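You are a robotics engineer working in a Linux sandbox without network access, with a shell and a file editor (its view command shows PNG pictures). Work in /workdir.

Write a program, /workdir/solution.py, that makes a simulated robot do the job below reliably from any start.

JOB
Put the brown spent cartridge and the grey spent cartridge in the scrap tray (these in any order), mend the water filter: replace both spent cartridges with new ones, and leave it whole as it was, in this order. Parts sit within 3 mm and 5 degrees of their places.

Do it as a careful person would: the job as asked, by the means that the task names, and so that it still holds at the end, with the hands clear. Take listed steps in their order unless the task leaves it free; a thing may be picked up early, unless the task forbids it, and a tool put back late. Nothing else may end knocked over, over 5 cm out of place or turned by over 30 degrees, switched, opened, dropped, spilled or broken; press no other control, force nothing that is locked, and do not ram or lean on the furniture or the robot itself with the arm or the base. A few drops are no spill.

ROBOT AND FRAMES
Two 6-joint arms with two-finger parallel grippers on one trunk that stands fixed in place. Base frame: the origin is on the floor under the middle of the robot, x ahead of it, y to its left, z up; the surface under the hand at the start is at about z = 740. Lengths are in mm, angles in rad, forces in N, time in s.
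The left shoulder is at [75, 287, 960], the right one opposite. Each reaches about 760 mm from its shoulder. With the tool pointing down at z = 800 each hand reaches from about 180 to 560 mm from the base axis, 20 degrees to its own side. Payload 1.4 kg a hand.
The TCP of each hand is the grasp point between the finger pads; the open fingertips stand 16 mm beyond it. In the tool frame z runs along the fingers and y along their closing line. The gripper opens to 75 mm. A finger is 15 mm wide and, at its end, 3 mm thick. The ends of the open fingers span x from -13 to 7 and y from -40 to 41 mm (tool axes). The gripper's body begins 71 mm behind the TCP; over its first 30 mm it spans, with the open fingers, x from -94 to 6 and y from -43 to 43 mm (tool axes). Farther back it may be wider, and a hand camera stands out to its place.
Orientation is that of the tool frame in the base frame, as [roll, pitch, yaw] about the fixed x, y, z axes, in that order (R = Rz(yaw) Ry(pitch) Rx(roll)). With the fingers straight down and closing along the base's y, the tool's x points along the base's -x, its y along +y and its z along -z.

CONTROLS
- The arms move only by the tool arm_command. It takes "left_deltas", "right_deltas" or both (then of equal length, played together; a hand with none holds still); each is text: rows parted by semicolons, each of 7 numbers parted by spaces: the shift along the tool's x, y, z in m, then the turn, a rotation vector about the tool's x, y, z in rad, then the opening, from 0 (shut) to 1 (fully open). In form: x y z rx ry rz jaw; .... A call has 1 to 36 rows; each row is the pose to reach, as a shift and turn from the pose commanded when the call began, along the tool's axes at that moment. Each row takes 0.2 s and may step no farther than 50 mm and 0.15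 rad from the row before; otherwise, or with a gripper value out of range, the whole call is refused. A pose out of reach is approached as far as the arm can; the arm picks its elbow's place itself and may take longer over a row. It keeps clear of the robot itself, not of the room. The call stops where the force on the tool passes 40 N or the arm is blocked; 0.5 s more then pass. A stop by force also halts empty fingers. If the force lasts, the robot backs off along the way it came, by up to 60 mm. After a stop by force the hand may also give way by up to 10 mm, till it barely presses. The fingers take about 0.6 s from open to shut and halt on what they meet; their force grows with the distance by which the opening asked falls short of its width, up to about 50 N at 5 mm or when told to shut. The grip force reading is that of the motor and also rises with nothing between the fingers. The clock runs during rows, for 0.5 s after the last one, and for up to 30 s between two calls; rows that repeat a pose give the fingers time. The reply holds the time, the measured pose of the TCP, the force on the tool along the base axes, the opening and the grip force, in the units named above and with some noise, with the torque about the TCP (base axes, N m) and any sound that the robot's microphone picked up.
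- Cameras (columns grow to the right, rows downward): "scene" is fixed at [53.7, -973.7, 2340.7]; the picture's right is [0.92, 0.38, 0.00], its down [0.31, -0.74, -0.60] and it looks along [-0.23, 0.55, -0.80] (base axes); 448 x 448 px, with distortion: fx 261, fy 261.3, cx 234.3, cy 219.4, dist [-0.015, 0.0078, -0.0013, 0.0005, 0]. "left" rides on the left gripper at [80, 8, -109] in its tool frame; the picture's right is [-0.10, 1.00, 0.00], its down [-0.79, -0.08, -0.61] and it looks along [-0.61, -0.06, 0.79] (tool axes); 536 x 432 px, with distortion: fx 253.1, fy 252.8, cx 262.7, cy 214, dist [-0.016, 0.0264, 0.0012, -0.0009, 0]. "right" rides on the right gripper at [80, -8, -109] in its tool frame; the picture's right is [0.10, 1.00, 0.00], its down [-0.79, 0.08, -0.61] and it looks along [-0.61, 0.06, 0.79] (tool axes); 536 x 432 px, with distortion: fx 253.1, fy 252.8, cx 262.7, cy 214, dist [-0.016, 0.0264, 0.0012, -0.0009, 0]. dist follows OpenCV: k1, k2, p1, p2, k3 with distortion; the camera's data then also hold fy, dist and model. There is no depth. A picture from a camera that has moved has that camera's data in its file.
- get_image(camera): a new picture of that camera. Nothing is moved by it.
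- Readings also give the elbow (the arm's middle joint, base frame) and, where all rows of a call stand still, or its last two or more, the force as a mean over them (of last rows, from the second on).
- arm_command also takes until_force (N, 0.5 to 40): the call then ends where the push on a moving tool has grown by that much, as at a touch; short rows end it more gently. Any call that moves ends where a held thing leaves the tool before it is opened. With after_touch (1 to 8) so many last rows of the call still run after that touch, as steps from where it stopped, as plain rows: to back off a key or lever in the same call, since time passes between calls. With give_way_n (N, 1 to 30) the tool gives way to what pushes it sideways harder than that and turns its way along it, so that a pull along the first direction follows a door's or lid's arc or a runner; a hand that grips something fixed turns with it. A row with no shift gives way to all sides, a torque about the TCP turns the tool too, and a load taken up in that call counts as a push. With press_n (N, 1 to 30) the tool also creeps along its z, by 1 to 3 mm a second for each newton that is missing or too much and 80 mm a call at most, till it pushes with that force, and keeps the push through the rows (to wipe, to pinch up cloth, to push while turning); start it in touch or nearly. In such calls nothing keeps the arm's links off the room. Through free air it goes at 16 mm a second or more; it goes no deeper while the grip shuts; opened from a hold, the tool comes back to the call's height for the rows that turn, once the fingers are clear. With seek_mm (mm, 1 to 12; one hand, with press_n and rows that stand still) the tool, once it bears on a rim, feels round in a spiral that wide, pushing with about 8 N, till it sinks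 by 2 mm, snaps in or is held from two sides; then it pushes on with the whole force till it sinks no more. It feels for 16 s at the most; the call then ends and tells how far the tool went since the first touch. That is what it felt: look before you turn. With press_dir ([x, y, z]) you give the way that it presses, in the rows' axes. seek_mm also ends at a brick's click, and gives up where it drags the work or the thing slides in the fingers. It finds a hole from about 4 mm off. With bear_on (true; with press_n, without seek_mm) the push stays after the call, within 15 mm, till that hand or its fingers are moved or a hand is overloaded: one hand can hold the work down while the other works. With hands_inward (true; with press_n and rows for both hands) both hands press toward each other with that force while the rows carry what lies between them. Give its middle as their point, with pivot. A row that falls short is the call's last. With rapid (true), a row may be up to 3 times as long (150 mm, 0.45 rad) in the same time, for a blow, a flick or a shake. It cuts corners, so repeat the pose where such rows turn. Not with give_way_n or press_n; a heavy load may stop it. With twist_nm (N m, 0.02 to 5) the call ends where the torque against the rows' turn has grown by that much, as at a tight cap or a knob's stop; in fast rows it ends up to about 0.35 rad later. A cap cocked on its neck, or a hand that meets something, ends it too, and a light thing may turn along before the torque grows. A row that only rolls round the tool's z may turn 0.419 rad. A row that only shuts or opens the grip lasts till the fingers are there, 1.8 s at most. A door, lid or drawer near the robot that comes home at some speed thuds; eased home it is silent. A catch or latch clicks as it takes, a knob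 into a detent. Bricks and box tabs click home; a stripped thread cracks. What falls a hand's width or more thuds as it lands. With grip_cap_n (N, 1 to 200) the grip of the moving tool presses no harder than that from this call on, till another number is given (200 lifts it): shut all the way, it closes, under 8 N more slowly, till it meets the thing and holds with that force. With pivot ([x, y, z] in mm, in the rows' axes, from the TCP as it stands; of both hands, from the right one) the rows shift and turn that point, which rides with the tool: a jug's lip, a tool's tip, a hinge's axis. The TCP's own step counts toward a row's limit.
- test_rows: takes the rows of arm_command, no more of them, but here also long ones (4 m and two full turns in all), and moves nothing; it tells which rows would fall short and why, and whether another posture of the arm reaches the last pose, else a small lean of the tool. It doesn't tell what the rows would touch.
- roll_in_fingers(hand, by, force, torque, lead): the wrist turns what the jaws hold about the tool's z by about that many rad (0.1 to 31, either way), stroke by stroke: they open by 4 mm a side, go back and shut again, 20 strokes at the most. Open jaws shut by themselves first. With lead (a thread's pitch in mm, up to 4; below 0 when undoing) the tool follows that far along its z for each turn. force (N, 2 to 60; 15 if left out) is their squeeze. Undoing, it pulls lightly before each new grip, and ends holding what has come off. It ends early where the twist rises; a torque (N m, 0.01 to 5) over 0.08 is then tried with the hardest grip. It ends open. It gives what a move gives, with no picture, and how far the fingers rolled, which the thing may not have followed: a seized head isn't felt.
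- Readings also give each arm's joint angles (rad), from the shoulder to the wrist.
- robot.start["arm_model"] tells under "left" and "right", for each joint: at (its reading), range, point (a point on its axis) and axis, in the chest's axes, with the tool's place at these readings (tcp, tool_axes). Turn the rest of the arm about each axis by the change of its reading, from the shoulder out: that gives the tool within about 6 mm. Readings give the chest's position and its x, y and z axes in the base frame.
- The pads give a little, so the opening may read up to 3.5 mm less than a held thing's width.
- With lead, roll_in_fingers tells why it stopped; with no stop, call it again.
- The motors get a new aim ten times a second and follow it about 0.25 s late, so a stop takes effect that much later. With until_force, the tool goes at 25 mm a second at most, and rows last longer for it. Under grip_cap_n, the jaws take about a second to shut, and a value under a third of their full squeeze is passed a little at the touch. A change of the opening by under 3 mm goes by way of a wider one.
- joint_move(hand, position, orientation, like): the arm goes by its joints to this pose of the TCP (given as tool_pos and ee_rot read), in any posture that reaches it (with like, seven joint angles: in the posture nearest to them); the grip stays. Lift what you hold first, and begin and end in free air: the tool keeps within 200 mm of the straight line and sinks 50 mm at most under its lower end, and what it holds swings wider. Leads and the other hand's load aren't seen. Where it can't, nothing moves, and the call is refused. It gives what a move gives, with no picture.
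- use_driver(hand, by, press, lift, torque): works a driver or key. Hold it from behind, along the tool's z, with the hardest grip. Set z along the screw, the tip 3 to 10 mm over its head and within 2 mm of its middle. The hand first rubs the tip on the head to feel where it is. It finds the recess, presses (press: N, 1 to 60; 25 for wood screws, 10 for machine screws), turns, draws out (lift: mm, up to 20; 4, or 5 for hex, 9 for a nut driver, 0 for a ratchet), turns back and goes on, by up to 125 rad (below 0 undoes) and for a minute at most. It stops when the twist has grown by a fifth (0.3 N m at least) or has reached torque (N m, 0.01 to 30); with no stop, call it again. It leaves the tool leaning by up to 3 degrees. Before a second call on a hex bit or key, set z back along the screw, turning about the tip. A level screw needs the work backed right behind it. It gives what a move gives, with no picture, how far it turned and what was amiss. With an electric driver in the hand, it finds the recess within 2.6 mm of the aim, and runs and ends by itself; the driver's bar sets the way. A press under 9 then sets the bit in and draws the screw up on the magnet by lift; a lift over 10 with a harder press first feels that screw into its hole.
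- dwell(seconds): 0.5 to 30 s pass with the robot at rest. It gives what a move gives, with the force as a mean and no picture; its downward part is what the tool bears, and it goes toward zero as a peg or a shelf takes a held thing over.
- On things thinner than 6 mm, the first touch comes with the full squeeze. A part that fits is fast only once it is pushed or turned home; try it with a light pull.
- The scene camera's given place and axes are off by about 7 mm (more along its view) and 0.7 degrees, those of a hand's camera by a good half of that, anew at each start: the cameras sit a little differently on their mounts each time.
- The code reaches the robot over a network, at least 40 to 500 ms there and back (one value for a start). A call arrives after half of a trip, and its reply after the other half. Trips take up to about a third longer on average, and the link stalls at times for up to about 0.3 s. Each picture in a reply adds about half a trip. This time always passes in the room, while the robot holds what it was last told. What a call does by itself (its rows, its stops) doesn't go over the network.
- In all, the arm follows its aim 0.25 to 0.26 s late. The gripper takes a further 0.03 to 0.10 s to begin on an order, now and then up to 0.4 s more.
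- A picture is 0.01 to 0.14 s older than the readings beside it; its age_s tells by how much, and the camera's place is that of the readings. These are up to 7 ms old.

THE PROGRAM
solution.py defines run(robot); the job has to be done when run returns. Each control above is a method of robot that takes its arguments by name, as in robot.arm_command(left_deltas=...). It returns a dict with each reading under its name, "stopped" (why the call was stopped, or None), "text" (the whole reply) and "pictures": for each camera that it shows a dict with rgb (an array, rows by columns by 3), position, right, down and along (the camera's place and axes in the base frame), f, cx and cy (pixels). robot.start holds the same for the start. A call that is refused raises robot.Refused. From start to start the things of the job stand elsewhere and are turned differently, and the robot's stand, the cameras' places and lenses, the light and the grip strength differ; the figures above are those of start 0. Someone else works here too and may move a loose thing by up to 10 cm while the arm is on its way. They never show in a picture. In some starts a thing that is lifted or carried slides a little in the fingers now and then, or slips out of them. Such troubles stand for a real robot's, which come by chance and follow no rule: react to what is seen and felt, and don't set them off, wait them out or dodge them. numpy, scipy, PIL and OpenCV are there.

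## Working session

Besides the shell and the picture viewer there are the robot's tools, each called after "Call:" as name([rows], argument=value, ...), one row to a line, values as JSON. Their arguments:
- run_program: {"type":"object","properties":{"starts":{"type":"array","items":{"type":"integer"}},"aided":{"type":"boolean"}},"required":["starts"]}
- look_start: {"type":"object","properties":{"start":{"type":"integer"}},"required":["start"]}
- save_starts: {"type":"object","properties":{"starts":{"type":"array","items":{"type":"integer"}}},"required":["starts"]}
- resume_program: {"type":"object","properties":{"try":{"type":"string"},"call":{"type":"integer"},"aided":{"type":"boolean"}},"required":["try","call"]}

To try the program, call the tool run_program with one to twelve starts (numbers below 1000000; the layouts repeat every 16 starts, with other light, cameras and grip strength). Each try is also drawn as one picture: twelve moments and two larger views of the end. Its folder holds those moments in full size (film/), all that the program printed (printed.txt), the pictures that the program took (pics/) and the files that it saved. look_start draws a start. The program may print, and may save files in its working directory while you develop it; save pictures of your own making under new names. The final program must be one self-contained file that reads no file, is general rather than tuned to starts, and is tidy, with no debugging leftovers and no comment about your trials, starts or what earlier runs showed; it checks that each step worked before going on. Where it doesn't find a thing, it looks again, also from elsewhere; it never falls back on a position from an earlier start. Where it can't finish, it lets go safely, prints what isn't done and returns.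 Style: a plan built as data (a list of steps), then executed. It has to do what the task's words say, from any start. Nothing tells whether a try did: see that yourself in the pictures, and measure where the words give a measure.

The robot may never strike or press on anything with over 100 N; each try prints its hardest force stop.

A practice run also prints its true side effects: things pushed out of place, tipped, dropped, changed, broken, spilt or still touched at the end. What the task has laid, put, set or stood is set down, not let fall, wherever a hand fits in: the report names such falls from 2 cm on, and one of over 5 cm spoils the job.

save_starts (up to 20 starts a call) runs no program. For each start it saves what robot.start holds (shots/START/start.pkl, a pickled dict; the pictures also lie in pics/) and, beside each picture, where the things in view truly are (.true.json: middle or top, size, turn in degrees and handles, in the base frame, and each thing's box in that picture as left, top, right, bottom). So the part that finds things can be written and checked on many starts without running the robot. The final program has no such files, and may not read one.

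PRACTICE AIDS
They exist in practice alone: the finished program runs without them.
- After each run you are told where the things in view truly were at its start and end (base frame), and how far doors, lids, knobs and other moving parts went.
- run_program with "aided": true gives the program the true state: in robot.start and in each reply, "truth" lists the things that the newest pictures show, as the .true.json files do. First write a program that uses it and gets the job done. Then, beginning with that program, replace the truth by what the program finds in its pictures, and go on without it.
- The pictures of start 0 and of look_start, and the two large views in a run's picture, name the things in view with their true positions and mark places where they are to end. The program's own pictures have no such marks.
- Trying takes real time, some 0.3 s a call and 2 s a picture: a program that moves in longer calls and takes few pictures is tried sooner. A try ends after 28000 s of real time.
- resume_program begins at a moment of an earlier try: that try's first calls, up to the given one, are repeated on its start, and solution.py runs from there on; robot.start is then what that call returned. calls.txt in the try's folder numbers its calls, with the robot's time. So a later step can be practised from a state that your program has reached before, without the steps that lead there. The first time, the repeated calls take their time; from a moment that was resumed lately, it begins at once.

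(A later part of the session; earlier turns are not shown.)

```bash
cd /workdir && cat src/p5_world.py
```

```text
# ---------------------------------------------------------------- what is where

THINGS = {"jug": JUG, "lid": LID, "tray": TRAY, "sheet": SHEET,
          "front spent cartridge": SPENT_CARTRIDGE, "rear spent cartridge": SPENT_CARTRIDGE,
          "first new cartridge": NEW_CARTRIDGE, "second new cartridge": NEW_CARTRIDGE}
CARTRIDGES = (NEW_CARTRIDGE, SPENT_CARTRIDGE)
# How far off a pose may be, along and about the thing's own axes.
LOOSE = np.array([30, 30, 0.7, 0.004, 0.004, 0.3])
SEATED = np.array([0.5, 0.5, 0.4, 0.004, 0.004, 0.004])
IN_NOTCH = np.array([0.5, 0.5, 0.4, 0.01, 0.01, 0.05])
SET_DOWN = np.array([4, 4, 0.7, 0.004, 0.004, 0.1])
NUDGED = np.array([1.5, 1.5, 0, 0, 0, 0.01])
HANDLED = np.array([4, 4, 4, 0.08, 0.08, 0.12])
# The same along and about the axes of the tool that holds it.
GRIPPED = np.array([3, 3, 3, 0.015, 0.08, 0.015])
SLID = np.array([2, 0.2, 2, 0.002, 0.04, 0.002])
SEARCH_RADIUS = 140.0
ON_ITS_SIDE = shift(z=24) @ turn(Y, 1.48)   # a cartridge, with its x axis downward


def attitudes(shape):
    """The ways in which a part may be turned after a fall."""
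    if shape is LID:
        leans, way, spin = np.radians(lattice([6, 20, 40], range(0, 360, 45), range(0, 360, 10))).T
    else:
        leans, way, spin = np.radians(np.vstack([
            lattice([0], [0], range(0, 360, 10)),
            lattice([25, 55], range(0, 360, 30), range(0, 360, 30)),
            lattice([85, 110], range(0, 360, 15), range(0, 360, 30))])).T
    return turn(Z, way) @ turn(Y, leans) @ turn(Z, spin)


class Thing:
    def __init__(self, name, shape, slot):
        self.name, self.shape, self.slot = name, shape, slot
        self.support = None     # the jug or arm that carries it; None for the table
        self.local = None       # its pose in the frame of that support; None if unknown
        self.oriented = False   # whether it is certain which way it is turned
        self.clicked = False    # whether it was heard to click home
        self.refusals = 0       # how often it would not go into its seat

    def pose(self, change=UNCHANGED):
        local = self.local @ twist(change[self.slot])
        return local if self.support is None else self.support.pose(change) @ local

    def centre(self):
        return (self.pose() @ [0, 0, self.shape.centre, 1])[:3]

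    @property
    def held(self):
        return isinstance(self.support, Arm)

    @property
    def lying(self):
        return self.shape in CARTRIDGES and bool(lean(self.pose()) > 0.9)

    def roll(self):
        """The direction round its own axis that points downward."""
        x, y = -self.pose()[2, :2]
        return np.arctan2(y, x)

    def grips(self):
        """The ways in which the thing can be taken as it now stands or lies."""
        return [*self.shape.grips * self.oriented, *grips_on_body(self.roll()) * self.lying]

    def grip(self):
        """The tool that holds the thing, in the thing's frame."""
        return inv(self.pose()) @ self.support.tool()

    @property
    def base(self):
        """What moves when this thing is pushed."""
        return self.support if isinstance(self.support, Thing) else self


class World:
    """The poses of the things and the errors of the arms, in one Kalman filter."""

    def __init__(self, robot):
        self.arms = [Arm(robot, name, 14 * n + np.arange(14)) for n, name in enumerate(SIDES)]
        self.things = {name: Thing(name, shape, 28 + 6 * n + np.arange(6))
                       for n, (name, shape) in enumerate(THINGS.items())}
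        self.jug, self.lid, self.tray, self.sheet, *self.cartridges = self.things.values()
        self.covariance = np.zeros((len(UNCHANGED), len(UNCHANGED)))
        self.table_edges = None     # rows of outward normal (x, y) and offset
        for arm in self.arms:
            self.loosen(arm, ERROR_SPREAD)
        self.put(self.lid, self.jug, LID_SEAT, SEATED)
        for cartridge, socket in zip(self.cartridges, SOCKETS):
            self.put(cartridge, self.jug, socket, IN_NOTCH)
            cartridge.oriented = True

    def known(self, without=()):
        return [thing for thing in self.things.values()
                if thing.base.local is not None and thing not in without]

    def other(self, arm):
        return self.arms[1 - self.arms.index(arm)]

    def load(self, arm):
        return next((thing for thing in self.things.values() if thing.support is arm), None)

    def boxes(self, without=()):
        return [(pose @ frame, half) for thing in self.known(without) for pose in [thing.pose()]
                for frame, half in thing.shape.boxes]

    def obstacles(self, arm, without=()):
        """All that is in an arm's way: the things that it doesn't hold, and the other arm."""
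        return self.boxes(without=[self.load(arm), *without]) + self.other(arm).boxes()

    def put(self, thing, support, local, spread):
        thing.support, thing.local = support, local
        self.covariance[thing.slot] = self.covariance[:, thing.slot] = 0
        self.loosen(thing, spread)

    def hold(self, thing, arm, pose):
        """A thing is in the fingers at about this pose. Held by its flats, it is set square."""
        held = inv(arm.tool()) @ pose
        if arm.opening < 22 and abs(held[Y, Y]) > 0.85:
            held = twist(np.r_[0, 0, 0, np.cross(held[:3, Y], [0, np.sign(held[Y, Y]), 0])]) @ held
        self.put(thing, arm, inv(arm.mount()) @ held, 0)
        self.let_slide(thing, GRIPPED)

    def let_slide(self, thing, spread):
        grip = thing.grip()
        slope = jacobian(lambda step: untwist(grip @ twist(step) @ inv(grip)), 6) * spread
        self.covariance[np.ix_(thing.slot, thing.slot)] += slope @ slope.T

    def loosen(self, item, spread):
        self.covariance[item.slot, item.slot] += np.square(spread)

    def expect(self, model, items):
        """The pose that a model gives, its derivative and its covariance."""
        expected = model(UNCHANGED)
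        involved = np.eye(len(UNCHANGED))[np.concatenate([item.slot for item in set(items)])]
        slope = jacobian(lambda step: untwist(inv(expected) @ model(step @ involved)),
                         len(involved)) @ involved
        noise = np.repeat([0.2 + 0.003 * norm(expected[:3, 3]), 0.005], 3)
        return expected, slope, slope @ self.covariance @ slope.T + np.diag(noise ** 2)

    def correct(self, fit, expected, slope, spread):
        difference, weight = fit.weigh(expected, spread)
        gain = self.covariance @ slope.T @ weight
        change = gain @ difference
        self.covariance -= gain @ slope @ self.covariance
        self.covariance = (self.covariance + self.covariance.T) / 2
        for arm in self.arms:
            arm.errors += change[arm.slot]
        for thing in self.known():
            thing.local = thing.local @ twist(change[thing.slot])

    def observe_fingers(self, view):
        """Learn how the camera sits on its hand from where it shows the fingers."""
        trace = finger_outline(view.opening)
        expected, slope, spread = self.expect(lambda change: inv(view.arm.mount(change)),
                                              [view.arm])
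        guesses = expected @ shift(*lattice(*[np.arange(-14, 15, 1.4)] * 3).T)
        pixels, normals = outline_pixels(view, guesses, *trace[:2])
        shade = brightness(view.rgb)
        step = sample(shade, pixels + 2 * normals) - sample(shade, pixels - 2 * normals)
        guess = guesses[np.clip(step, -0.5, 0.5).sum(1).argmax()]
        fit = fit_outline(view, lambda pose: trace, view.frame_mask(), guess, spread, (4, 3, 2))
        if fit.agrees(expected, spread):
            self.correct(fit, expected, slope, spread)

    def mask(self, view, thing):
        """1 where neither the gripper nor anything of the thing's own colour is in view."""
        mask, camera = view.open_mask(), inv(view.camera())
        for other in self.known(without=[thing]):
            hulls = []
            if other.shape.colour == thing.shape.colour or other.support is view.arm:
                hulls = [piece.corners for piece in other.shape.pieces.values()]
            elif other is self.jug and thing.shape.colour == "blue":
                hulls = [JUG_HANDLE]
            pose = camera @ other.pose()
            for hull in hulls:
                if apply(pose, hull)[:, 2].mean() > 30:
                    paint(mask, view.project(apply(pose, hull)), 0, margin=3)
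        return mask

    def tracer(self, view, thing):
        """A function that gives the thing's outline, less what other things hide."""
        camera, boxes = view.camera(), self.boxes(without=[thing, self.load(view.arm)])
        if self.load(self.other(view.arm)):
            boxes += self.other(view.arm).boxes()
        sunk = thing.support is self.jug and thing.local[2, 3] < 60
        shown = {name: piece for name, piece in thing.shape.pieces.items()
                 if not (sunk and name in ("body", "rib"))}

        def trace(pose):
            points, tangents, pieces = outline(shown, pose)
            keep = in_sight(camera[:3, 3], apply(camera @ pose, points), boxes)
            return points[keep], tangents[keep], pieces[keep]

        return trace

    def candidates(self, views, thing, yaws, floor, around=None):
        """Level poses at which the views suggest the thing, the likeliest first."""
        shape, maps = thing.shape, {}
        masks = [self.mask(view, thing) for view in views]
        images = [view.evidence(shape.colour) * mask for view, mask in zip(views, masks)]
        for height in np.unique(shape.stencil[:, 2]):
            votes, voters = (sum(view.from_above(layer, floor + height)
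                                 for view, layer in zip(views, layers))
                             for layers in (images, masks))
            maps[height] = votes / (voters + 1)
        scores, best_yaws = match_stencil(shape.stencil, maps, yaws)
        if around is not None:
            scores[norm(MAP_POINTS[..., :2] - around[:2], axis=-1) > SEARCH_RADIUS] = -1
        while scores.max() > 0.05:
            cell = np.unravel_index(scores.argmax(), scores.shape)
            yield shift(*MAP_POINTS[cell][:2], floor) @ turn(Z, best_yaws[cell])
            scores[norm(MAP_POINTS - MAP_POINTS[cell], axis=-1) < 60] = -1

    def guesses(self, view, thing, mask):
        """Poses worth trying for a thing that isn't quite where it was expected."""
        pose, camera = thing.pose(), view.camera()
        if thing.support is view.arm:
            drop, swing = lattice([0, -7], [-0.4, -0.2, 0, 0.2, 0.4]).T
            return list(shift(z=drop) @ view.arm.tool() @ turn(Y, swing) @ inv(thing.grip()))
        yaws = [0] if thing.shape in CARTRIDGES else heading(pose) + np.arange(-0.6, 0.61, 0.06)
        found = list(islice(self.candidates([view], thing, yaws, pose[2, 3], pose[:3, 3]), 1))
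        if found and thing.shape in CARTRIDGES:
            turned = inv(camera) @ found[0] @ turn(Z, np.radians(np.arange(0, 360, 8)))
            scores, turned = match_silhouettes(view, view.evidence(thing.shape.colour) * mask,
                                               thing.shape, turned, 8)
            found = [camera @ turned[scores.argmax()]]
        return found + [pose @ turn(Z, np.pi) for pose in found if thing.shape.marks]

    def observe(self, view, thing, search=False):
        """Learn from how a view shows a thing. Returns whether it does show it."""
        def expectation():
            return self.expect(lambda change: inv(view.camera(change)) @ thing.pose(change),
                               [view.arm, thing, thing.support or thing])

        def oriented(fit):
            close = thing.shape not in CARTRIDGES or norm(fit.pose[:3, 3]) < 340
            return not thing.shape.marks or close and any(map(fit.shows, thing.shape.marks))

        mask, trace = self.mask(view, thing), self.tracer(view, thing)
        expected, slope, spread = expectation()
        fits = [fit_outline(view, trace, mask, expected, spread, (10, 5, 3, 2))]
        fits = [fit for fit in fits if fit.agrees(expected, spread)]
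        if search and not (fits and (thing.oriented or oriented(fits[0]))):
            wide = np.diag(np.minimum(np.diag(spread), 400) + LOOSE ** 2 + HANDLED ** 2 / 4)
            for guess in inv(view.camera()) @ np.reshape(self.guesses(view, thing, mask),
                                                         (-1, 4, 4)):
                fit = fit_outline(view, trace, mask, guess, wide, (10, 5, 3, 2))
                fits += [fit] * bool(fit.agrees(guess, wide))
        if not fits:
            return False
        fit = max(fits, key=lambda fit: (oriented(fit), fit.merit))
        if thing.shape in CARTRIDGES and not oriented(fit):
            fit.ignore_spin(expected)
        if not fit.agrees(expected, spread):
            self.relocate(thing, view.camera() @ fit.pose)
            expected, slope, spread = expectation()
            if not fit.agrees(expected, spread):
                return False
        thing.oriented |= oriented(fit)
        self.correct(fit, expected, slope, spread)
        return True

    def relocate(self, thing, seen):
        """Forget where a thing was: it has been moved to about this pose."""
        if thing.held:
            self.hold(thing, thing.support, seen)
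            return
        old, new = thing.centre(), seen @ [0, 0, thing.shape.centre, 1]
        motion = shift(*new[:2]) @ turn(Z, heading(seen @ inv(thing.pose()))) @ shift(*-old[:2])
        self.put(thing.base, None, motion @ thing.base.local, LOOSE)
        thing.oriented = False

    def find(self, views, thing):
        """Look for a thing anywhere on the table. Returns whether it was found."""
        seat = np.eye(4) if thing.base is thing else thing.local
        yaws = [0] if thing.shape in CARTRIDGES else np.radians(np.arange(0, 360, 5))
        thing.base.local, thing.oriented = None, False
        for pose in list(islice(self.candidates(views, thing, yaws, TABLE + seat[2, 3]), 6)):
            if distance_to(self.boxes(), pose[:3, 3] + [0, 0, 30]) < 10:
                continue
            self.put(thing.base, None, pose @ inv(seat), LOOSE)
            views = sorted(views, key=lambda view: -view.clarity(thing))
            if sum(self.observe(view, thing, search=True)
                   for view in views if view.clarity(thing) > 0) >= 2:
                return True
            thing.base.local = None
        return False

    def patches(self, views, thing):
        """Points over the table at which the views agree on a thing's colour, the best first."""
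        boxes, masks = self.boxes(without=[thing]) + TRUNK, [self.mask(view, thing) for view in views]
        points = np.vstack([MAP_POINTS + [0, 0, TABLE + z] for z in range(15, 180, 20)])
        votes, voters = np.moveaxis([[view.at(view.evidence(thing.shape.colour) * mask, points),
                                      view.at(mask, points)] for view, mask in zip(views, masks)], 1, 0)
        likely = ((votes > 0).sum(0) >= 2) & (self.inland(points[..., :2]) > 0)
        likely[likely] = (points[likely][:, 2] < TABLE + 80) | (distance_to(boxes, points[likely]) < 50)
        clear = np.array([in_sight(view.camera()[:3, 3], points[likely], boxes) for view in views])
        scores = np.zeros(likely.shape)
        scores[likely] = (clear * votes[:, likely]).sum(0) / ((clear * voters[:, likely]).sum(0) + 2)
        scores = ndimage.gaussian_filter(np.maximum(scores, 0), 2)
        while scores.max() > 0.05:
            best = points[np.unravel_index(scores.argmax(), scores.shape)]
            yield best
            scores[norm(points - best, axis=-1) < 70] = 0

    def make_out(self, views, thing, point):
        """Make out how a thing lies near a point, any way up. Returns whether it is there."""
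        shape, cameras = thing.shape, np.array([view.camera() for view in views])
        turned = attitudes(shape) @ shift(z=-shape.centre)
        masks = [self.mask(view, thing) for view in views]
        scores, shifted = map(np.array, zip(*[
            match_silhouettes(view, view.evidence(shape.colour) * mask, shape,
                              inv(view.camera()) @ shift(*point) @ turned, 24)
            for view, mask in zip(views, masks)]))
        scores, options = scores.sum(0), []
        for _ in range(12):
            best = scores.argmax()
            scores[norm((turned - turned[best])[:, :3, :3], axis=(1, 2)) < 0.6] = -np.inf
            middles = (cameras @ shifted[:, best] @ [0, 0, shape.centre, 1])[:, :3]
            pose = shift(*crossing(cameras[:, :3, 3], middles)) @ turned[best]
            trial = deepcopy(self, {id(arm.robot): arm.robot for arm in self.arms})
            options.append(pose)
        return False

    def map_table(self, views):
        """Find the table's front and ends as straight steps in brightness beyond the things."""
        slopes, counts, boxes = 0, 0, self.boxes() + TRUNK
        for view in views:
            shown = ((view.from_above(view.open_mask(), TABLE) > 0.99)
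                     & in_sight(view.camera()[:3, 3], MAP_POINTS + [0, 0, TABLE], boxes))
            shown = ndimage.binary_erosion(shown, iterations=4)[..., None]
            slopes += shown * np.dstack(np.gradient(view.from_above(brightness(view.rgb), TABLE)))
            counts += shown
        feet = np.array([thing.pose()[:2, 3] for thing in self.known()])
        used = (counts[..., 0] > 0) & (depth_inside(feet, MAP_POINTS[..., :2]) > -450)
        points, slopes = MAP_POINTS[used][:, :2], slopes[used] / counts[used]
        _, back, _, foot = self.sheet.pose()[:2].T
        front = x, y, _ = straight_edge(points, slopes, feet, -back, 0.3)
        ends = [straight_edge(points, slopes, feet, np.array(end), 0.03)
                for end in ((y, -x), (-y, x))]
        self.table_edges = np.array([front, *ends, (*back, back @ foot + 100)])

    def inland(self, points):
        """How far points (x, y) lie from the table's edge; negative beyond it."""
        return (self.table_edges[:, 2] - points @ self.table_edges[:, :2].T).min(-1)
```

```bash
cd /workdir && cat src/p6_planning.py
```

```text
# ---------------------------------------------------------------- choosing grips, places and ways

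TABLE_TOP = box((-2000, 2000), (-2000, 2000), (0, TABLE))
STOPOVER_COST = 12.0


@dataclass
class Goal:
    """The poses at which a thing may be left, in the frame of a landmark or else of the base."""
    landmark: Thing
    local: np.ndarray
    costs: np.ndarray

    def poses(self):
        return self.local if self.landmark is None else self.landmark.pose() @ self.local


def shortfall(value, enough):
    """0 where the value is enough, rising to 1 where it is zero."""
    return np.clip(1 - value / enough, 0, 1)


def headroom(thing, landmark):
    """How far a thing has to go straight up to come free."""
    if landmark is None or landmark.shape is not JUG:
        return 50.0
    return 45.0 if thing.shape is LID else 120.0


def clearance(boxes, arm, joints, balls):
    """The least gap between the furniture or the boxes and an arm with these balls at its tool."""
    elbow, wrist, tool = arm_frames(arm.side, joints)
    forearm = np.linspace(elbow[..., :3, 3], wrist[..., :3, 3], 4, axis=-2)
    centres = np.concatenate([apply(tool, balls[:, :3]), forearm], axis=-2)
    radii = np.r_[balls[:, 3], np.full(4, 42)]
    return (distance_to(boxes + TRUNK + [TABLE_TOP], centres) - radii).min(-1)


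def strain(world, arm, thing, grips, goal, more_boxes=()):
    """The cost of having a thing at each pose of a goal (rows) in each grip (columns)."""
    lifts = shift(z=np.array([0, headroom(thing, goal.landmark)]))[:, None]
    boxes, poses = [*world.boxes(without=[thing]), *more_boxes], lifts @ goal.poses()
    costs = np.full((len(goal.local), len(grips)), np.inf)
    for cost, grip in zip(costs.T, grips):
        joints = solve_joints(arm.side, poses @ grip.tool)
        leeway = arm.leeway(joints).min(0)
        able = leeway > 0
        if able.any():
            joints, leeway = joints[:, able], leeway[able]
            gap = clearance(boxes, arm, joints[0], gripper_balls(grip.opening))
            bend = joints[..., 2].min(0) - JOINTS_LOW[2]
            cost[able] = np.where(gap > 3, 6 * shortfall(gap, 15) + 4 * shortfall(leeway, 0.15)
                                  + 3 * shortfall(bend, 0.5), np.inf)
    return costs + goal.costs[:, None]


def table_spots(world, thing):
    """Free places for a thing on the table."""
    boxes, balls = world.boxes(without=[thing]) + TRUNK, thing.shape.balls
    room = np.minimum(*(distance_to(boxes, MAP_POINTS + [0, 0, TABLE + z]) for z in (20, 60)))
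    places = MAP_POINTS[::5, ::5][room[::5, ::5] > 45]
    x, y, _ = places[world.inland(places[:, :2]) > 50].T
    poses = (shift(x, y, TABLE)[:, None] @ turn(Z, np.arange(16) * np.pi / 8)).reshape(-1, 4, 4)
    centres = apply(poses, balls[:, :3])[..., :2]
    cells = (centres - MAP_POINTS[0, 0, :2]) / CELL
    gap = (ndimage.map_coordinates(room, cells.T, order=1).T - balls[:, 3]).min(1)
    inland = (world.inland(centres) - balls[:, 3]).min(1)
    free = (gap > 12) & (inland > -15)
    return Goal(None, poses[free], (8 * shortfall(gap, 60) + 6 * shortfall(inland + 15, 60))[free])


def tray_spots(world, thing):
    """Free places for a cartridge in the tray; the first one has to leave a place within reach."""
    places = lattice([-35, 35], [-52, -18, 18, 52], [TRAY_FLOOR])
    local = shift(*places.T)[:, None] @ turn(Z, np.arange(24) * np.pi / 12)
    middles = apply(world.tray.pose(), places + [0, 0, 50])

    def spots(boxes, costs=0.0):
        gap = distance_to(boxes, middles) - 28
        costs = np.where(gap > 0, costs + 3 * shortfall(gap, 30), np.inf)
        free = costs < np.inf
        return Goal(world.tray, local[free].reshape(-1, 4, 4), np.repeat(costs[free], 24))

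    boxes, onward = world.boxes(without=[thing, world.tray]), np.zeros(len(places))
    if (distance_to(boxes, middles) > 0).all():
        grips = [grip for grip in thing.shape.grips if grip.width < 15]
        for index, pose in enumerate(world.tray.pose() @ local[:, 0]):
            taken = [(pose @ frame, half) for frame, half in thing.shape.boxes]
            onward[index] = min(strain(world, arm, thing, grips, spots(taken), taken).min(initial=30)
                                for arm in world.arms)
    return spots(boxes, onward - onward.min())


def best_hold(world, thing, goal):
    """The cheapest way to take a thing straight to a goal: cost, arm, grip."""
    options = [(np.inf, None, None)]
    here = Goal(thing.support, thing.local[None], np.zeros(1))
    for arm in world.arms:
        taking = strain(world, arm, thing, thing.shape.grips, here)[0]
        taking += [grip.cost for grip in thing.shape.grips]
        for index in np.argsort(taking):
            if taking[index] + goal.costs.min(initial=np.inf) < options[-1][0]:
                grip = thing.shape.grips[index]
                cost = taking[index] + strain(world, arm, thing, [grip], goal).min()
                options += [(cost, arm, grip)] * bool(cost < options[-1][0])
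    return options[-1]


def stopovers(world, thing, goal):
    """Places on the table from which a thing can be taken on to a goal."""
    spots = table_spots(world, thing)
    onward = np.full(len(spots.local), np.inf)
    for arm in world.arms:
        leaving = strain(world, arm, thing, thing.shape.grips, goal).min(0, initial=np.inf)
        leaving += [grip.cost for grip in thing.shape.grips]
        for index in np.argsort(leaving)[:6]:
            taking = strain(world, arm, thing, [thing.shape.grips[index]], spots)[:, 0]
            onward = np.minimum(onward, taking + leaving[index])
    able = onward < np.inf
    return Goal(None, spots.local[able], onward[able] + STOPOVER_COST)


def choose_hold(world, thing, goal):
    """Arm and grip with which to take a thing to a goal, or else to a stopover."""
    option = best_hold(world, thing, goal)
    if option[0] > STOPOVER_COST:
        detour = best_hold(world, thing, stopovers(world, thing, goal))
        option = min(option, detour, key=lambda option: option[0])
    if option[0] == np.inf:
        raise Trouble(f"no hand can take the {thing.name} there")
    return option[1:]


def choose_place(world, arm, thing, goal):
    """The best pose of a goal for a thing as it now sits in the hand; None if none will do."""
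    grip = Grip(thing.grip(), arm.opening, 0)
    costs = strain(world, arm, thing, [grip], goal)[:, 0]
    return goal.local[costs.argmin()] if np.isfinite(costs).any() else None


def viewpoint(world, arms, thing, distance, used):
    """Arm and joints for a look at a thing, away from the camera places already used, or None."""
    yaw, tilt, scale = lattice(np.radians(np.arange(-180, 180, 20)),
                               np.radians(np.arange(-10, 61, 10)), [0.85, 1, 1.2]).T
    centre, options = thing.centre(), []
    tools = (shift(*centre) @ turn(Z, yaw) @ turn(Y, np.pi - tilt)
             @ shift(0.26 * scale * distance - 80, 0, 109 - 0.97 * scale * distance))
    points = apply(thing.pose(), thing.shape.face)
    points = points[np.random.default_rng(0).choice(len(points), 16)]
    for arm in arms:
        joints, eyes = solve_joints(arm.side, tools), (tools @ arm.mount())[:, :3, 3]
        boxes = world.obstacles(arm, without=[thing])
        hidden = 1 - np.mean([in_sight(point, eyes, boxes) for point in points], axis=0)
        able = ((arm.leeway(joints) > 0.02) & (hidden < 0.8)
                & (clearance(world.obstacles(arm), arm, joints, laden(world, arm)) > 40))
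        cost = (norm(joints - arm.joints(), axis=1) + 3 * np.abs(scale - 1) + 12 * hidden
                + 3 * np.abs(tilt - 0.1) + 0.5 * norm(joints[:, 4:], axis=1))
        for eye in used:
            cost += 8 * shortfall(norm(eyes - eye, axis=1), 0.6 * distance)
        cost[~able] = np.inf
        options.append((cost.min(), arm, joints[cost.argmin()]))
    cost, arm, joints = min(options, key=lambda option: option[0])
    return (arm, joints) if cost < np.inf else None


def laden(world, arm):
    """The gripper and its load as balls in the tool frame."""
    balls, load = gripper_balls(arm.opening), world.load(arm)
    if load is None:
        return balls
    centres = apply(inv(arm.tool()) @ load.pose(), load.shape.balls[:, :3])
    return np.vstack([balls, np.c_[centres, load.shape.balls[:, 3]]])


def route(world, arm, goal):
    """Joint angles through which an arm gets to the given ones, well clear of everything."""
    boxes, balls = world.obstacles(arm), laden(world, arm)
    ends = np.array([arm.joints(), goal])
    end_gaps, end_points = clearance(boxes, arm, ends, balls), tool_pose(arm.side, ends)[:, :3, 3]

    def clear(joints):
        away = norm(tool_pose(arm.side, joints)[:, None, :3, 3] - end_points, axis=2)
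        wanted = np.minimum((end_gaps - 2 + 0.2 * away).min(1), 30)
        return clearance(boxes, arm, joints, balls) > wanted

    random = np.random.default_rng(0)
    raised = shift(z=np.arange(25, 200, 25.0))[:, None] @ tool_pose(arm.side, ends)
    between = ends[0] + (ends[1] - ends[0]) * random.uniform(-0.1, 1.1, (400, 1))
    stops = np.vstack([solve_joints(arm.side, raised.reshape(-1, 4, 4)),
                       between + random.normal(0, [0.2, 0.25, 0.25, 0.25, 0.1, 0.1], (400, 6))])
    stops = np.vstack([ends, stops[(arm.leeway(stops) > 0) & clear(stops)][:90]])
    marks = apply(tool_pose(arm.side, stops), 100 * np.eye(3)).reshape(len(stops), -1)
    marks = np.c_[marks, 200 * stops]
    lengths, checked = norm(marks[:, None] - marks, axis=2) + 30, set()
    while True:
        total, following = dijkstra(lengths, indices=1, return_predecessors=True)
        if total[0] == np.inf:
            raise Trouble(f"the {arm.name} arm has no clear way")
        path = [0]
        while path[-1] != 1:
            path.append(following[path[-1]])
        for leg in set(zip(path, path[1:])) - checked:
            if not clear(np.linspace(*stops[list(leg)], int(lengths[leg] / 25) + 2)).all():
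                lengths[leg] = lengths[leg[::-1]] = 0
                break
            checked.add(leg)
        else:
            return stops[path[1:]]
```

```bash
cd /workdir && cat src/p7_skills.py src/p8_plan.py; cat dev/hook.py
```

```text
# ---------------------------------------------------------------- what the robot can do

PARKED = np.array([0.8, -0.3, 1.7, 1.3, 0, 0])
# Swing and wrist pitch of the left arm as it looks over the table; the right one mirrors it.
SURVEY = ((0.35, 1.44), (-0.3, 1.44), (-0.95, 1.44), (-0.7, 1.25), (0.0, 1.25))
ERROR_DRIFT = np.repeat([0.0007, 0], [6, 8])


@dataclass
class Stroke:
    """One move in working a part into its seat; all in the seat's axes."""
    offset: tuple = (0, 0, 0)
    dip: tuple = (0, 0)         # of the part's x and y axes
    force: tuple = (0, 0, 0)
    at: tuple = (0, 0, 0)       # the point of the part that bears
    wiggle: float = 0.0

    def pose(self, side):
        return (shift(*np.multiply(self.offset, [1, side, 1])) @ turn(Y, self.dip[0])
                @ turn(X, -side * self.dip[1]))


# The lid fits more closely than the arm can aim. So one corner is dipped into the jug and slid
# into the jug's corner; the walls then guide the lid as it is laid flat and pressed.
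LID_POISED = Stroke((-5, -4, 20), (0.05, 0.07))
LID_STROKES = (
    Stroke((-5, -4, 7), (0.05, 0.07), (0, 0, -3), (100, 45, 0)),
    Stroke((-5, 0, 7), (0.05, 0.07), (0, 4, -3), (100, 45, 0)),
    Stroke((-5, 0, 5), (0.05, 0), (0, 3.5, -5), (100, 0, 0)),
    Stroke((0, 0, 5), (0.05, 0), (6, 0, -5), (100, 0, 0)),
    Stroke(force=(6, 0, -8), at=(10, 0, 0), wiggle=0.04),
    Stroke(force=(0, 0, -17), at=(10, 0, 0)),
)


class Worker:
    def __init__(self, robot):
        self.world = World(robot)
        self.parked = set()
        self.just_seen = []
        for arm in self.world.arms:
            self.world.observe_fingers(View(arm, robot.start["pictures"][arm.name]))

    # Moving

    def park(self, arm):
        if arm not in self.parked:
            arm.trim = np.zeros(6)
            arm.follow(route(self.world, arm, PARKED * [arm.side, 1, 1, 1, 1, 1]), rest=0)
            self.parked.add(arm)

    def travel(self, arm, joints):
        """Take an arm to these joint angles; the other one makes room unless it is busy."""
        other = self.world.other(arm)
        if self.world.load(other) is None:
            self.park(other)
        self.parked.discard(arm)
        arm.trim = np.zeros(6)
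        arm.follow(route(self.world, arm, joints))
        self.world.loosen(arm, ERROR_DRIFT)

    def settle(self, arm, tool, point=(0, 0, 0), within=1.5):
        """Glide to a pose, and correct the aim till a point of the tool frame is in place."""
        arm.glide(tool)
        for _ in range(4):
            if norm(arm.miss(tool, point) * [1, 1, 0.6]) > within:
                arm.learn_lag(tool)
                arm.glide(tool)

    def get_ready(self):
        """Raise both hands over anything on the table and turn them out of each other's way."""
        for arm in self.world.arms:
            if arm.tool()[2, 3] < TABLE + 250:
                arm.rise(TABLE + 270 - arm.tool()[2, 3])
            self.park(arm)

    # Looking

    def survey(self):
        """Pictures of the whole table from both hands."""
        views = []
        middle = (np.abs(MAP_POINTS[..., :2] - [500, 0]) < [180, 250]).all(-1)
        for arm in self.world.arms:
            arm.set_opening(0)
            colours = []
            for swing, pitch in SURVEY:
                self.travel(arm, np.array([arm.side * swing, -0.13, 1.57, pitch, 0, 0]))
                view = arm.view()
                shown = middle & (view.from_above(view.open_mask(), TABLE) > 0.99)
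                colours.append([view.from_above(channel, TABLE)[shown]
                                for channel in cv2.split(view.rgb)])
                views.append(view)
            arm.table_colour = commonest_colour(np.hstack(colours).T)
        return views

    def find_everything(self):
        world = self.world
        views = self.survey()
        for thing in (world.lid, world.tray, world.sheet, *world.cartridges[2:]):
            if not world.find(views, thing):
                raise Trouble(f"the {thing.name} is nowhere to be seen")
        world.map_table(views)

    def look(self, arm):
        """Take a picture and learn from all that it shows. Returns the things it shows."""
        world, view = self.world, arm.view()
        inside = [thing for thing in world.cartridges if thing.support is world.jug]
        covered = [world.jug, *inside] if world.lid.support is world.jug else []
        self.just_seen = [thing for thing in world.known(without=[world.sheet, *covered])
                          if (thing.support is arm or view.clarity(thing) > 0)
                          and world.observe(view, thing, search=thing not in inside)]
        return self.just_seen

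    def locate(self, thing):
        """Look at a thing with a free hand, from more sides if need be, till it is certain."""
        world, used = self.world, []
        arms = [arm for arm in world.arms if world.load(arm) is None]
        distance = 230 if thing.shape in CARTRIDGES else 300 if len(arms) == 2 else 400
        for scale in (1, 1, 1.4, 1, 1.7, 1):
            choice = viewpoint(world, arms, thing, scale * distance, used)
            if choice is not None:
                self.travel(*choice)
                used.append(choice[0].pose()[:3, 3])
                if thing in self.look(choice[0]) and thing.oriented:
                    return
            for arm in set(world.arms) - set(arms):
                self.park(arm)
        raise Trouble(f"the {thing.name} is not where it was")

    # Handling

    def pick(self, arm, thing, grip):
        """Grip a thing and lift it clear."""
        world, lift, planned = self.world, headroom(thing, thing.support), thing.pose()
        arm.set_opening(grip.opening)
        self.travel(arm, solve_joints(arm.side, shift(z=min(lift, 50)) @ planned @ grip.tool))
        for height in (24, 0):
            seen = {thing, thing.base} & set(self.look(arm))
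            if not (seen or height == 0) or not near(thing.pose(), planned, 15, 0.25):
                raise Trouble(f"the {thing.name} is not where it was")
            self.settle(arm, shift(z=height) @ thing.pose() @ grip.tool)
        arm.set_opening(0)
        if abs(arm.opening - grip.width) > 10:
            self.let_go(arm, grip.opening)
            raise Trouble(f"the fingers missed the {thing.name}")
        world.loosen(thing.base, NUDGED)
        world.hold(thing, arm, thing.pose())
        arm.rise(lift)
        self.check_hold(arm, thing)

    def check_hold(self, arm, thing):
        """See how the thing now sits in the fingers. Returns all that the picture shows."""
        self.world.let_slide(thing, SLID)
        if thing not in self.look(arm) or arm.opening < 5:
            raise Trouble(f"the {thing.name} is not in the hand as it should be")
        return self.just_seen

    def let_go(self, arm, opening):
        arm.set_opening(min(opening, FULL_OPENING))
        arm.rise(45)

    def place(self, arm, thing, landmark, local):
        """Set the held thing down at a pose in the landmark's frame and let go."""
        world, above = self.world, shift(z=headroom(thing, landmark))
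        planned = target = local if landmark is None else landmark.pose() @ local
        self.travel(arm, solve_joints(arm.side, above @ planned @ thing.grip()))
        if landmark not in self.check_hold(arm, thing) + [None]:
            self.locate(landmark)
        if landmark is not None:
            target = landmark.pose() @ local
        if not near(target, planned, 12, 0.1):
            raise Trouble(f"the {landmark.name} has moved")
        if arm in self.parked:
            self.travel(arm, solve_joints(arm.side, above @ target @ thing.grip()))
        if landmark is not world.jug:
            self.carry(thing, shift(z=12) @ target, within=2.5)
            arm.glide(shift(z=-4) @ target @ thing.grip(), stride=5)
            world.put(thing, None, target, SET_DOWN)
        else:
            self.seat(arm, thing, local)
        self.let_go(arm, arm.opening + 30)
        self.look(arm)

    def carry(self, thing, pose, within):
        self.settle(thing.support, pose @ thing.grip(), inv(thing.grip())[:3, 3], within)

    def stroke(self, thing, seat, stroke, side=1):
        seat, mirror = self.world.jug.pose() @ seat, np.array([1, side, 1])
        thing.support.press(seat @ stroke.pose(side) @ thing.grip(),
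                            seat[:3, :3] @ (mirror * stroke.force),
                            apply(inv(thing.grip()), mirror * [stroke.at])[0], stroke.wiggle)

    def seat(self, arm, thing, seat):
        """Work the held thing into its seat in the jug, or else draw it back."""
        world = self.world
        home = (self.click_on if thing is world.lid else self.insert)(arm, thing, seat)
        world.loosen(world.jug, NUDGED if home else 3 * NUDGED)
        if not home:
            thing.refusals += 1
            top = (world.jug.pose() @ seat)[2, 3] + headroom(thing, world.jug)
            arm.rise(top - thing.pose()[2, 3])
            raise Trouble(f"the {thing.name} did not go home")
        arm.glide(shift(z=-1) @ arm.tool())
        world.put(thing, world.jug, inv(world.jug.pose()) @ thing.pose(), HANDLED)

    def insert(self, arm, cartridge, socket):
        """Lower a cartridge into a socket and press it down. Returns whether it went in."""
        jug, socket = self.world.jug, socket @ turn(Z, (0, 0, 0.05, -0.05)[cartridge.refusals % 4])
        self.carry(cartridge, jug.pose() @ socket @ shift(z=80), within=2.5)
        self.check_hold(arm, cartridge)
        home = jug.pose() @ socket
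        self.carry(cartridge, home @ shift(z=63), within=1.2)
        for height in (34, 10, -6):
            arm.glide(home @ shift(z=height) @ cartridge.grip(), stride=5)
            if (inv(home) @ cartridge.pose())[2, 3] > height + 14:
                return False
        self.stroke(cartridge, socket, Stroke(force=(0, 0, -12)))
        return True

    def click_on(self, arm, lid, seat):
        """Work the lid into the jug and press it down. Returns whether it clicked."""
        side, arm.heard = (-1) ** lid.refusals, ""
        self.carry(lid, self.world.jug.pose() @ seat @ LID_POISED.pose(side), within=1.5)
        for stroke in LID_STROKES:
            self.stroke(lid, seat, stroke, side)
        lid.clicked = "snap" in arm.heard or "click" in arm.heard
        return lid.clicked

    def bring(self, thing, spots, done):
        """Move a thing to one of spots(world, thing), till done(world, thing) is seen to hold."""
        world = self.world
        for _ in range(12):
            try:
                if not isinstance(thing.support, Arm):
                    if not (thing in self.just_seen and thing.oriented):
                        self.locate(thing)
                    if done(world, thing):
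                        return
                    arm, grip = choose_hold(world, thing, spots(world, thing))
                    self.pick(arm, thing, grip)
                arm, goal = thing.support, spots(world, thing)
                local = choose_place(world, arm, thing, goal)
                if local is None:
                    goal = stopovers(world, thing, goal)
                    local = choose_place(world, arm, thing, goal)
                self.place(arm, thing, goal.landmark, local)
            except Trouble as trouble:
                print(trouble)
                if "stopped" in str(trouble) or "hand as" in str(trouble):
                    for a in world.arms: a.view()
                    raise
        raise Trouble("gave up")
# ---------------------------------------------------------------- the job

@dataclass
class Step:
    text: str
    thing: str
    spots: callable     # (world, thing) -> the Goal
    done: callable      # (world, thing) -> whether the thing is as the step wants it


def on_table(world, thing):
    return thing.support is None


def in_tray(world, thing):
    x, y, z = (inv(world.tray.pose()) @ thing.pose() @ [0, 0, 40, 1])[:3]
    return abs(x) < 50 and abs(y) < 70 and z < 55


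def seating(text, name, seat):
    """The step that puts a part at its own place in the jug."""
    def spots(world, thing):
        return Goal(world.jug, seat[None], np.zeros(1))

    def done(world, thing):
        seen = shift(z=thing.shape.centre)
        return thing.support is world.jug and near(thing.local @ seen, seat @ seen, 2.5, 0.07)

    return Step(text, name, spots, done)


def build_plan():
    return [
        Step("take the lid off", "lid", table_spots, on_table),
        Step("scrap the front spent cartridge", "front spent cartridge", tray_spots, in_tray),
        Step("scrap the rear spent cartridge", "rear spent cartridge", tray_spots, in_tray),
        seating("seat a new cartridge in the front socket", "first new cartridge", SOCKETS[0]),
        seating("seat a new cartridge in the rear socket", "second new cartridge", SOCKETS[1]),
        seating("click the lid on", "lid", LID_SEAT),
    ]


def run(robot):
    worker = Worker(robot)
    worker.get_ready()
    worker.find_everything()
    for step in build_plan():
        worker.bring(worker.world.things[step.thing], step.spots, step.done)
    for arm in worker.world.arms:
        worker.park(arm)


# ======== development hook
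import pickle, time, traceback, sys
np.set_printoptions(precision=1, suppress=True, linewidth=200)
LOG, NOTES = [], []
def note(*a):
    NOTES.append(f"[{len(LOG)-1}] " + " ".join(str(x) for x in a))
    if globals().get("ECHO"): print(NOTES[-1])
class Proxy:
    def __init__(s, robot):
        s.r, s.start, s.Refused = robot, robot.start, robot.Refused
        LOG.append(("start", {}, robot.start))
    def __getattr__(s, name):
        def call(**k):
            r = getattr(s.r, name)(**k); LOG.append((name, k, r))
            if r.get("heard") or r.get("stopped"): note("  HEARD", r.get("heard"), "STOPPED", r.get("stopped"))
            return r
        return call
TRUE_NAME = {JUG: ("filter jug", (24.5, 0, 71)), LID: ("jug lid", (0, 0, 18.5)), TRAY: ("scrap tray", (0, 0, 15)), SHEET: ("leaflet", (0, 93, 133)),
             NEW_CARTRIDGE: ("new cartridge", (0, -3, 43)), SPENT_CARTRIDGE: ("spent cartridge", (0, -3, 43))}
TRUTH = {}
def describe(thing):
    for n, k, r in LOG[-40:]:
        ts = [t for t in r.get("truth", []) if "centre" in t]
        if n in ("get_image", "start"):
            for name in {t["name"] for t in ts}:
                new = [t for t in ts if t["name"] == name]
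                TRUTH[name] = new + [t for t in TRUTH.get(name, []) if all(norm(np.subtract(t["centre"], u["centre"])) > 45 for u in new)][:2]
    name, c = TRUE_NAME[thing.shape]; P = thing.pose(); p = (P @ [*c, 1])[:3]; yaw = np.degrees(heading(P))
    s = f"{thing.name[:11]} {p} {yaw:.1f} lean {np.degrees(lean(P)):.1f}"
    ts = [t for k, v in TRUTH.items() if name in k for t in v]
    if ts:
        t = min(ts, key=lambda t: norm(p - t["centre"])); m = 180 if thing.shape is TRAY else 360
        s += f" | err {p - t['centre']} {(yaw - t['yaw'] + m / 2) % m - m / 2:.1f} tilt {t['tilt']}"
    return s
def wrap(owner, name, before=None, after=None):
    f = owner[name] if isinstance(owner, dict) else getattr(owner, name)
    def g(*a, **k):
        if before: before(*a, **k)
        r = f(*a, **k)
        if after: after(r, *a, **k)
        return r
    if isinstance(owner, dict): owner[name] = g
    else: setattr(owner, name, g)
LAST = {}
wrap(World, "correct", before=lambda s, fit, e, sl, sp: LAST.update(fit=fit, d2=(lambda d, w: d @ w @ d)(*fit.weigh(e, sp))))
wrap(World, "observe", after=lambda r, s, v, t, **k: note("    see", v.arm.name[0], (f"{len(LAST['fit'].matched)}/{len(LAST['fit'].visible)} d{norm(LAST['fit'].pose[:3,3]):.0f} x{LAST['d2']:.0f} o{int(t.oriented)}" if r else "NO"), describe(t)))
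wrap(World, "relocate", after=lambda r, s, t, *a: note("  RELOCATED", describe(t)))
wrap(World, "find", after=lambda r, s, v, t: note("find", t.name, r))
wrap(World, "observe_fingers", after=lambda r, s, v: note("  fingers", v.arm.name, v.arm.errors[8:11]))
def _glided(r, arm, tool, *a, **k):
    note("    glide", arm.name[0], tool[:3, 3], "miss", arm.miss(tool), np.degrees(untwist(arm.tool() @ inv(tool))[3:]), "F", np.array(LOG[-1][2][arm.name + "_contact_force"]), "w", arm.opening)
wrap(Arm, "glide", after=_glided)
wrap(Worker, "pick", before=lambda s, arm, t, g: note("PICK", arm.name, t.name, f"w{g.width:.0f} tilt {np.degrees(np.pi - lean(g.tool)):.0f} head {np.degrees(heading(g.tool)):.0f} t={LOG[-2][2].get('t')}"))
wrap(Worker, "place", before=lambda s, arm, t, g, *a: note("PLACE", arm.name, t.name, g and g.name))
def _stroked(r, s, thing, seat, *a, **k):
    arm = thing.support; t = arm.robot.get_image(camera=arm.name).get("truth") if globals().get("STROKE_PICS") else None
    d = untwist(inv(s.world.jug.pose() @ seat) @ thing.pose())
    note("    stroke", d[:3], np.degrees(d[3:]), "F", np.array(LOG[-2 if t else -1][2].get(arm.name + "_mean force", 0)), describe(thing) if t else "")
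wrap(Worker, "stroke", after=_stroked)
wrap(Worker, "locate", before=lambda s, t, *a, **k: note("LOCATE", t.name))
wrap(Worker, "__init__", after=lambda r, s, robot: LAST.update(worker=s))
wrap(globals(), "best_hold", after=lambda r, w, t, g: note("  best_hold", round(r[0], 1), r[1] and r[1].name, len(g.local)))
wrap(Trouble, "__init__", before=lambda s, *a: note("TROUBLE", *a))
_run = run
def run(robot):
    t0 = time.process_time()
    try: _run(Proxy(robot))
    except Exception: note(traceback.format_exc()); print(NOTES[-1].strip().split("\n")[-1])
    finally:
        note("cpu", round(time.process_time() - t0))
        if not globals().get("REPLAY"):
            pickle.dump(LOG, open("log.pkl", "wb")); open("notes.txt", "w").write("\n".join(NOTES) + "\n")
```

```bash
cd /workdir && cat n.sh; cat dev/ed.py dev/replay.py dev/t_plan.py dev/t_find.py dev/pic.py; ls; ls dev; ls runs 2>/dev/null | tail -20
```

```text
#!/bin/bash
# n.sh run from to [grep pattern]
awk -v a=$2 -v b=$3 '{i=substr($1,2)+0; if(i>=a&&i<=b)print}' /workdir/runs/$1/notes.txt | sed 's/  */ /g; s/\[ /[/g; s/ \]/]/g' | grep -E "${4:-.}" | cut -c1-170
def sub(f,a,b,n=1):
    f='/workdir/'+f
    s=open(f).read(); assert s.count(a)==n,(f,s.count(a),a); open(f,'w').write(s.replace(a,b))
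def between(f,a,b,new):
    f='/workdir/'+f
    s=open(f).read(); i=s.index(a); j=s.index(b,i) if b else len(s); open(f,'w').write(s[:i]+new+s[j:])
P1,P2,P3,P4,P5,P6,P7,P8=['src/'+n+'.py' for n in 'p1_geometry p2_shapes p3_vision p4_arm p5_world p6_planning p7_skills p8_plan'.split()]
"""replay a logged try offline: from replay import *; G=build(); rb=Replay('010_start1')"""
import glob,pickle,sys,numpy as np,cv2
def build(*extra,echo=True):
    G={'REPLAY':True,'ECHO':echo,'__name__':'__main__'}
    for f in sorted(glob.glob('/workdir/src/p*.py'))+list(extra)+['/workdir/dev/hook.py']:
        exec(compile(open(f).read(),f,'exec'),G)
    return G
class End(BaseException): pass
class Replay:
    class Refused(Exception): pass
    def __init__(s,run,stop=None):
        s.log=pickle.load(open(glob.glob(f'/workdir/runs/{run}/log.pkl')[0],'rb'));s.start=s.log[0][2];s.i=0;s.stop=stop or len(s.log)-1
    def __getattr__(s,name):
        def call(**k):
            s.i+=1
            if s.i>s.stop: raise End()
            if s.log[s.i][0]!=name: print('DIVERGED',s.i,name);raise End()
            return s.log[s.i][2]
        return call
def draw(G,world,view,k=1,things=None):
    im=cv2.resize(view.rgb.astype(np.uint8)[...,::-1],None,fx=k,fy=k,interpolation=cv2.INTER_CUBIC)
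    for t in things or world.known():
        P=np.linalg.inv(view.camera())@t.pose();p=world.tracer(view,t)(P)[0]
        for u in view.project(G['apply'](P,p)): cv2.circle(im,tuple(((u+.5)*k*4-2).astype(int)),3,(0,255,0),-1,shift=2)
    return np.ascontiguousarray(im[::-1,::-1])
def mont(a,cols,f='/workdir/dev/m.png'):
    a=list(a)
    while len(a)%cols: a.append(a[0]*0)
    cv2.imwrite(f,np.vstack([np.hstack(a[i:i+cols]) for i in range(0,len(a),cols)]))
def plan(G,world,views):
    M=G['MAP_POINTS'];a=[];
    for v in views:
        m=(v.from_above(v.open_mask(),740)>.99)&G['in_sight'](v.camera()[:3,3],M+[0,0,745],world.boxes()+G['TRUNK']);c=np.dstack([v.from_above(c,740) for c in cv2.split(v.rgb)[::-1]]);c[~m]=np.nan;a.append(c)
    import warnings;warnings.simplefilter('ignore')
    im=np.nan_to_num(np.nanmedian(a,0)).astype(np.uint8)
    im[abs(G['distance_to'](world.boxes()+G['TRUNK'],M+[0,0,765]))<3]=(0,0,255)
    if world.table_edges is not None: im[abs(world.inland(M[...,:2]))<3]=(0,255,0)
    return np.ascontiguousarray(im[::-1,::-1])
import sys,time
from replay import *
G=build(echo=False); rb=Replay(sys.argv[1],int(sys.argv[2]))
try: G['run'](rb)
except End: pass
globals().update({k:v for k,v in G.items() if not k.startswith('__')})
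w=LAST['worker'].world
exec(sys.argv[3])
from replay import *
import time
def one(run,echo=False):
    G=build(echo=echo);w=G['Worker'](G['Proxy'](Replay(run)));w.get_ready();keep=[]
    G['wrap'](G['Worker'],'survey',after=lambda r,*a:keep.extend(r));t=time.time()
    try: w.find_everything()
    except (G['Trouble'],End) as e: print(run,'TROUBLE',e)
    print(run,'%.0fs'%(time.time()-t),' || '.join(t.name[:5]+G['describe'](t).split('| err')[-1].split('tilt')[0] for t in w.world.known() if 'spent' not in t.name and t.name!='jug'),sum('NO' in n for n in G['NOTES']),sum('RELOC' in n for n in G['NOTES']))
    return G,w.world,keep
if __name__=='__main__':
    if len(sys.argv)==2:
        G,W,vs=one(sys.argv[1],True);mont([cv2.resize(draw(G,W,v)[130:],(500,282)) for v in vs]+[cv2.resize(plan(G,W,vs),(500,282))],3)
    else: mont([plan(*one(r)) for r in sys.argv[1:]],4)
# pic.py run cols scale idx... : show logged pictures by log index (upright)
from replay import *
L=Replay(sys.argv[1]).log;a=[]
for i in map(int,sys.argv[4:]):
    im=list(L[i][2]['pictures'].values())[0]['rgb'][:300,:,::-1][::-1,::-1];k=float(sys.argv[3])
    im=cv2.resize(im,None,fx=k,fy=k,interpolation=cv2.INTER_CUBIC if k>1 else cv2.INTER_AREA);cv2.putText(im,str(i),(3,14),0,.5,(0,255,255));a.append(im)
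mont(a,int(sys.argv[2]))
build.sh
dev
n.sh
pics
runs
shots
solution.py
src
start0
base0.py
cal.pkl
cal0.py
car0.py
crop.py
e1.py
e2.py
e3.py
e4.py
e5.py
ed.py
env0.py
fin0.py
fr.py
grid.py
hook.py
kin0.py
lay.py
lid0.py
lid1.py
lidposes.pkl
m.png
m_left.png
m_right.png
m_scene.png
mont.py
pic.py
replay.py
rim0.py
rim1.py
stiff.py
t_find.py
t_plan.py
vis0.py
x_base.py
x_lid.py
x_survey.py
021_start21
022_start21
023_start21
024_start21
025_start21
026_start17
026_start18
026_start19
026_start20
026_start21
026_start22
027_start17
028_start17
028_start18
029_start18
029_start19
029_start20
029_start21
029_start22
029_start23
```

```bash
cd /workdir && ls runs/029_start23 runs/029_start23/film; grep -E "PICK|PLACE|TROUBLE|HEARD|RELOC" runs/029_start23/notes.txt | cut -c1-200; tail -12 runs/029_start23/notes.txt | cut -c1-200
```

```text
runs/029_start23:
calls.txt
film
film.png
log.pkl
notes.txt
pics
printed.txt
solution.py

runs/029_start23/film:
00_0s.png
01_11s.png
02_30s.png
03_48s.png
04_61s.png
05_71s.png
06_93s.png
07_109s.png
08_126s.png
09_142s.png
10_172s.png
11_188s.png
[27] PICK right lid w49 tilt 40 head -90 t=41.6
[36]   HEARD pop STOPPED None
[38] PLACE right lid None
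[52] PICK left front spent cartridge w12 tilt 40 head 180 t=79.2
[63] PLACE left front spent cartridge tray
[73] PICK right rear spent cartridge w32 tilt 40 head -90 t=126.2
[85] PLACE right rear spent cartridge tray
[100] PICK left first new cartridge w12 tilt 40 head 180 t=163.6
[111] PLACE left first new cartridge jug
[112]   HEARD None STOPPED stopped in row 8 (left hand): the held thing left the tool; the commanded pose is now the measured one
[112] TROUBLE stopped in row 8 (left hand): the held thing left the tool; the commanded pose is now the measured one
    ~~~~~~~~~~~^^^^^^^^^^^^^^^^^^^^^^^^^^^^^^^^^^^^^^^^^^^^^^^^^^^^^^^^^^^^^
  File "solution.py", line 1373, in travel
    arm.follow(route(self.world, arm, joints))
    ~~~~~~~~~~^^^^^^^^^^^^^^^^^^^^^^^^^^^^^^^^
  File "solution.py", line 782, in follow
    self.send(aims[first:first + 36])
    ~~~~~~~~~^^^^^^^^^^^^^^^^^^^^^^^^
  File "solution.py", line 769, in send
    raise Trouble(reply["stopped"] or f"the {self.name} arm fell short of its aim")
<run_path>.Trouble: stopped in row 8 (left hand): the held thing left the tool; the commanded pose is now the measured one

[114] cpu 18
```

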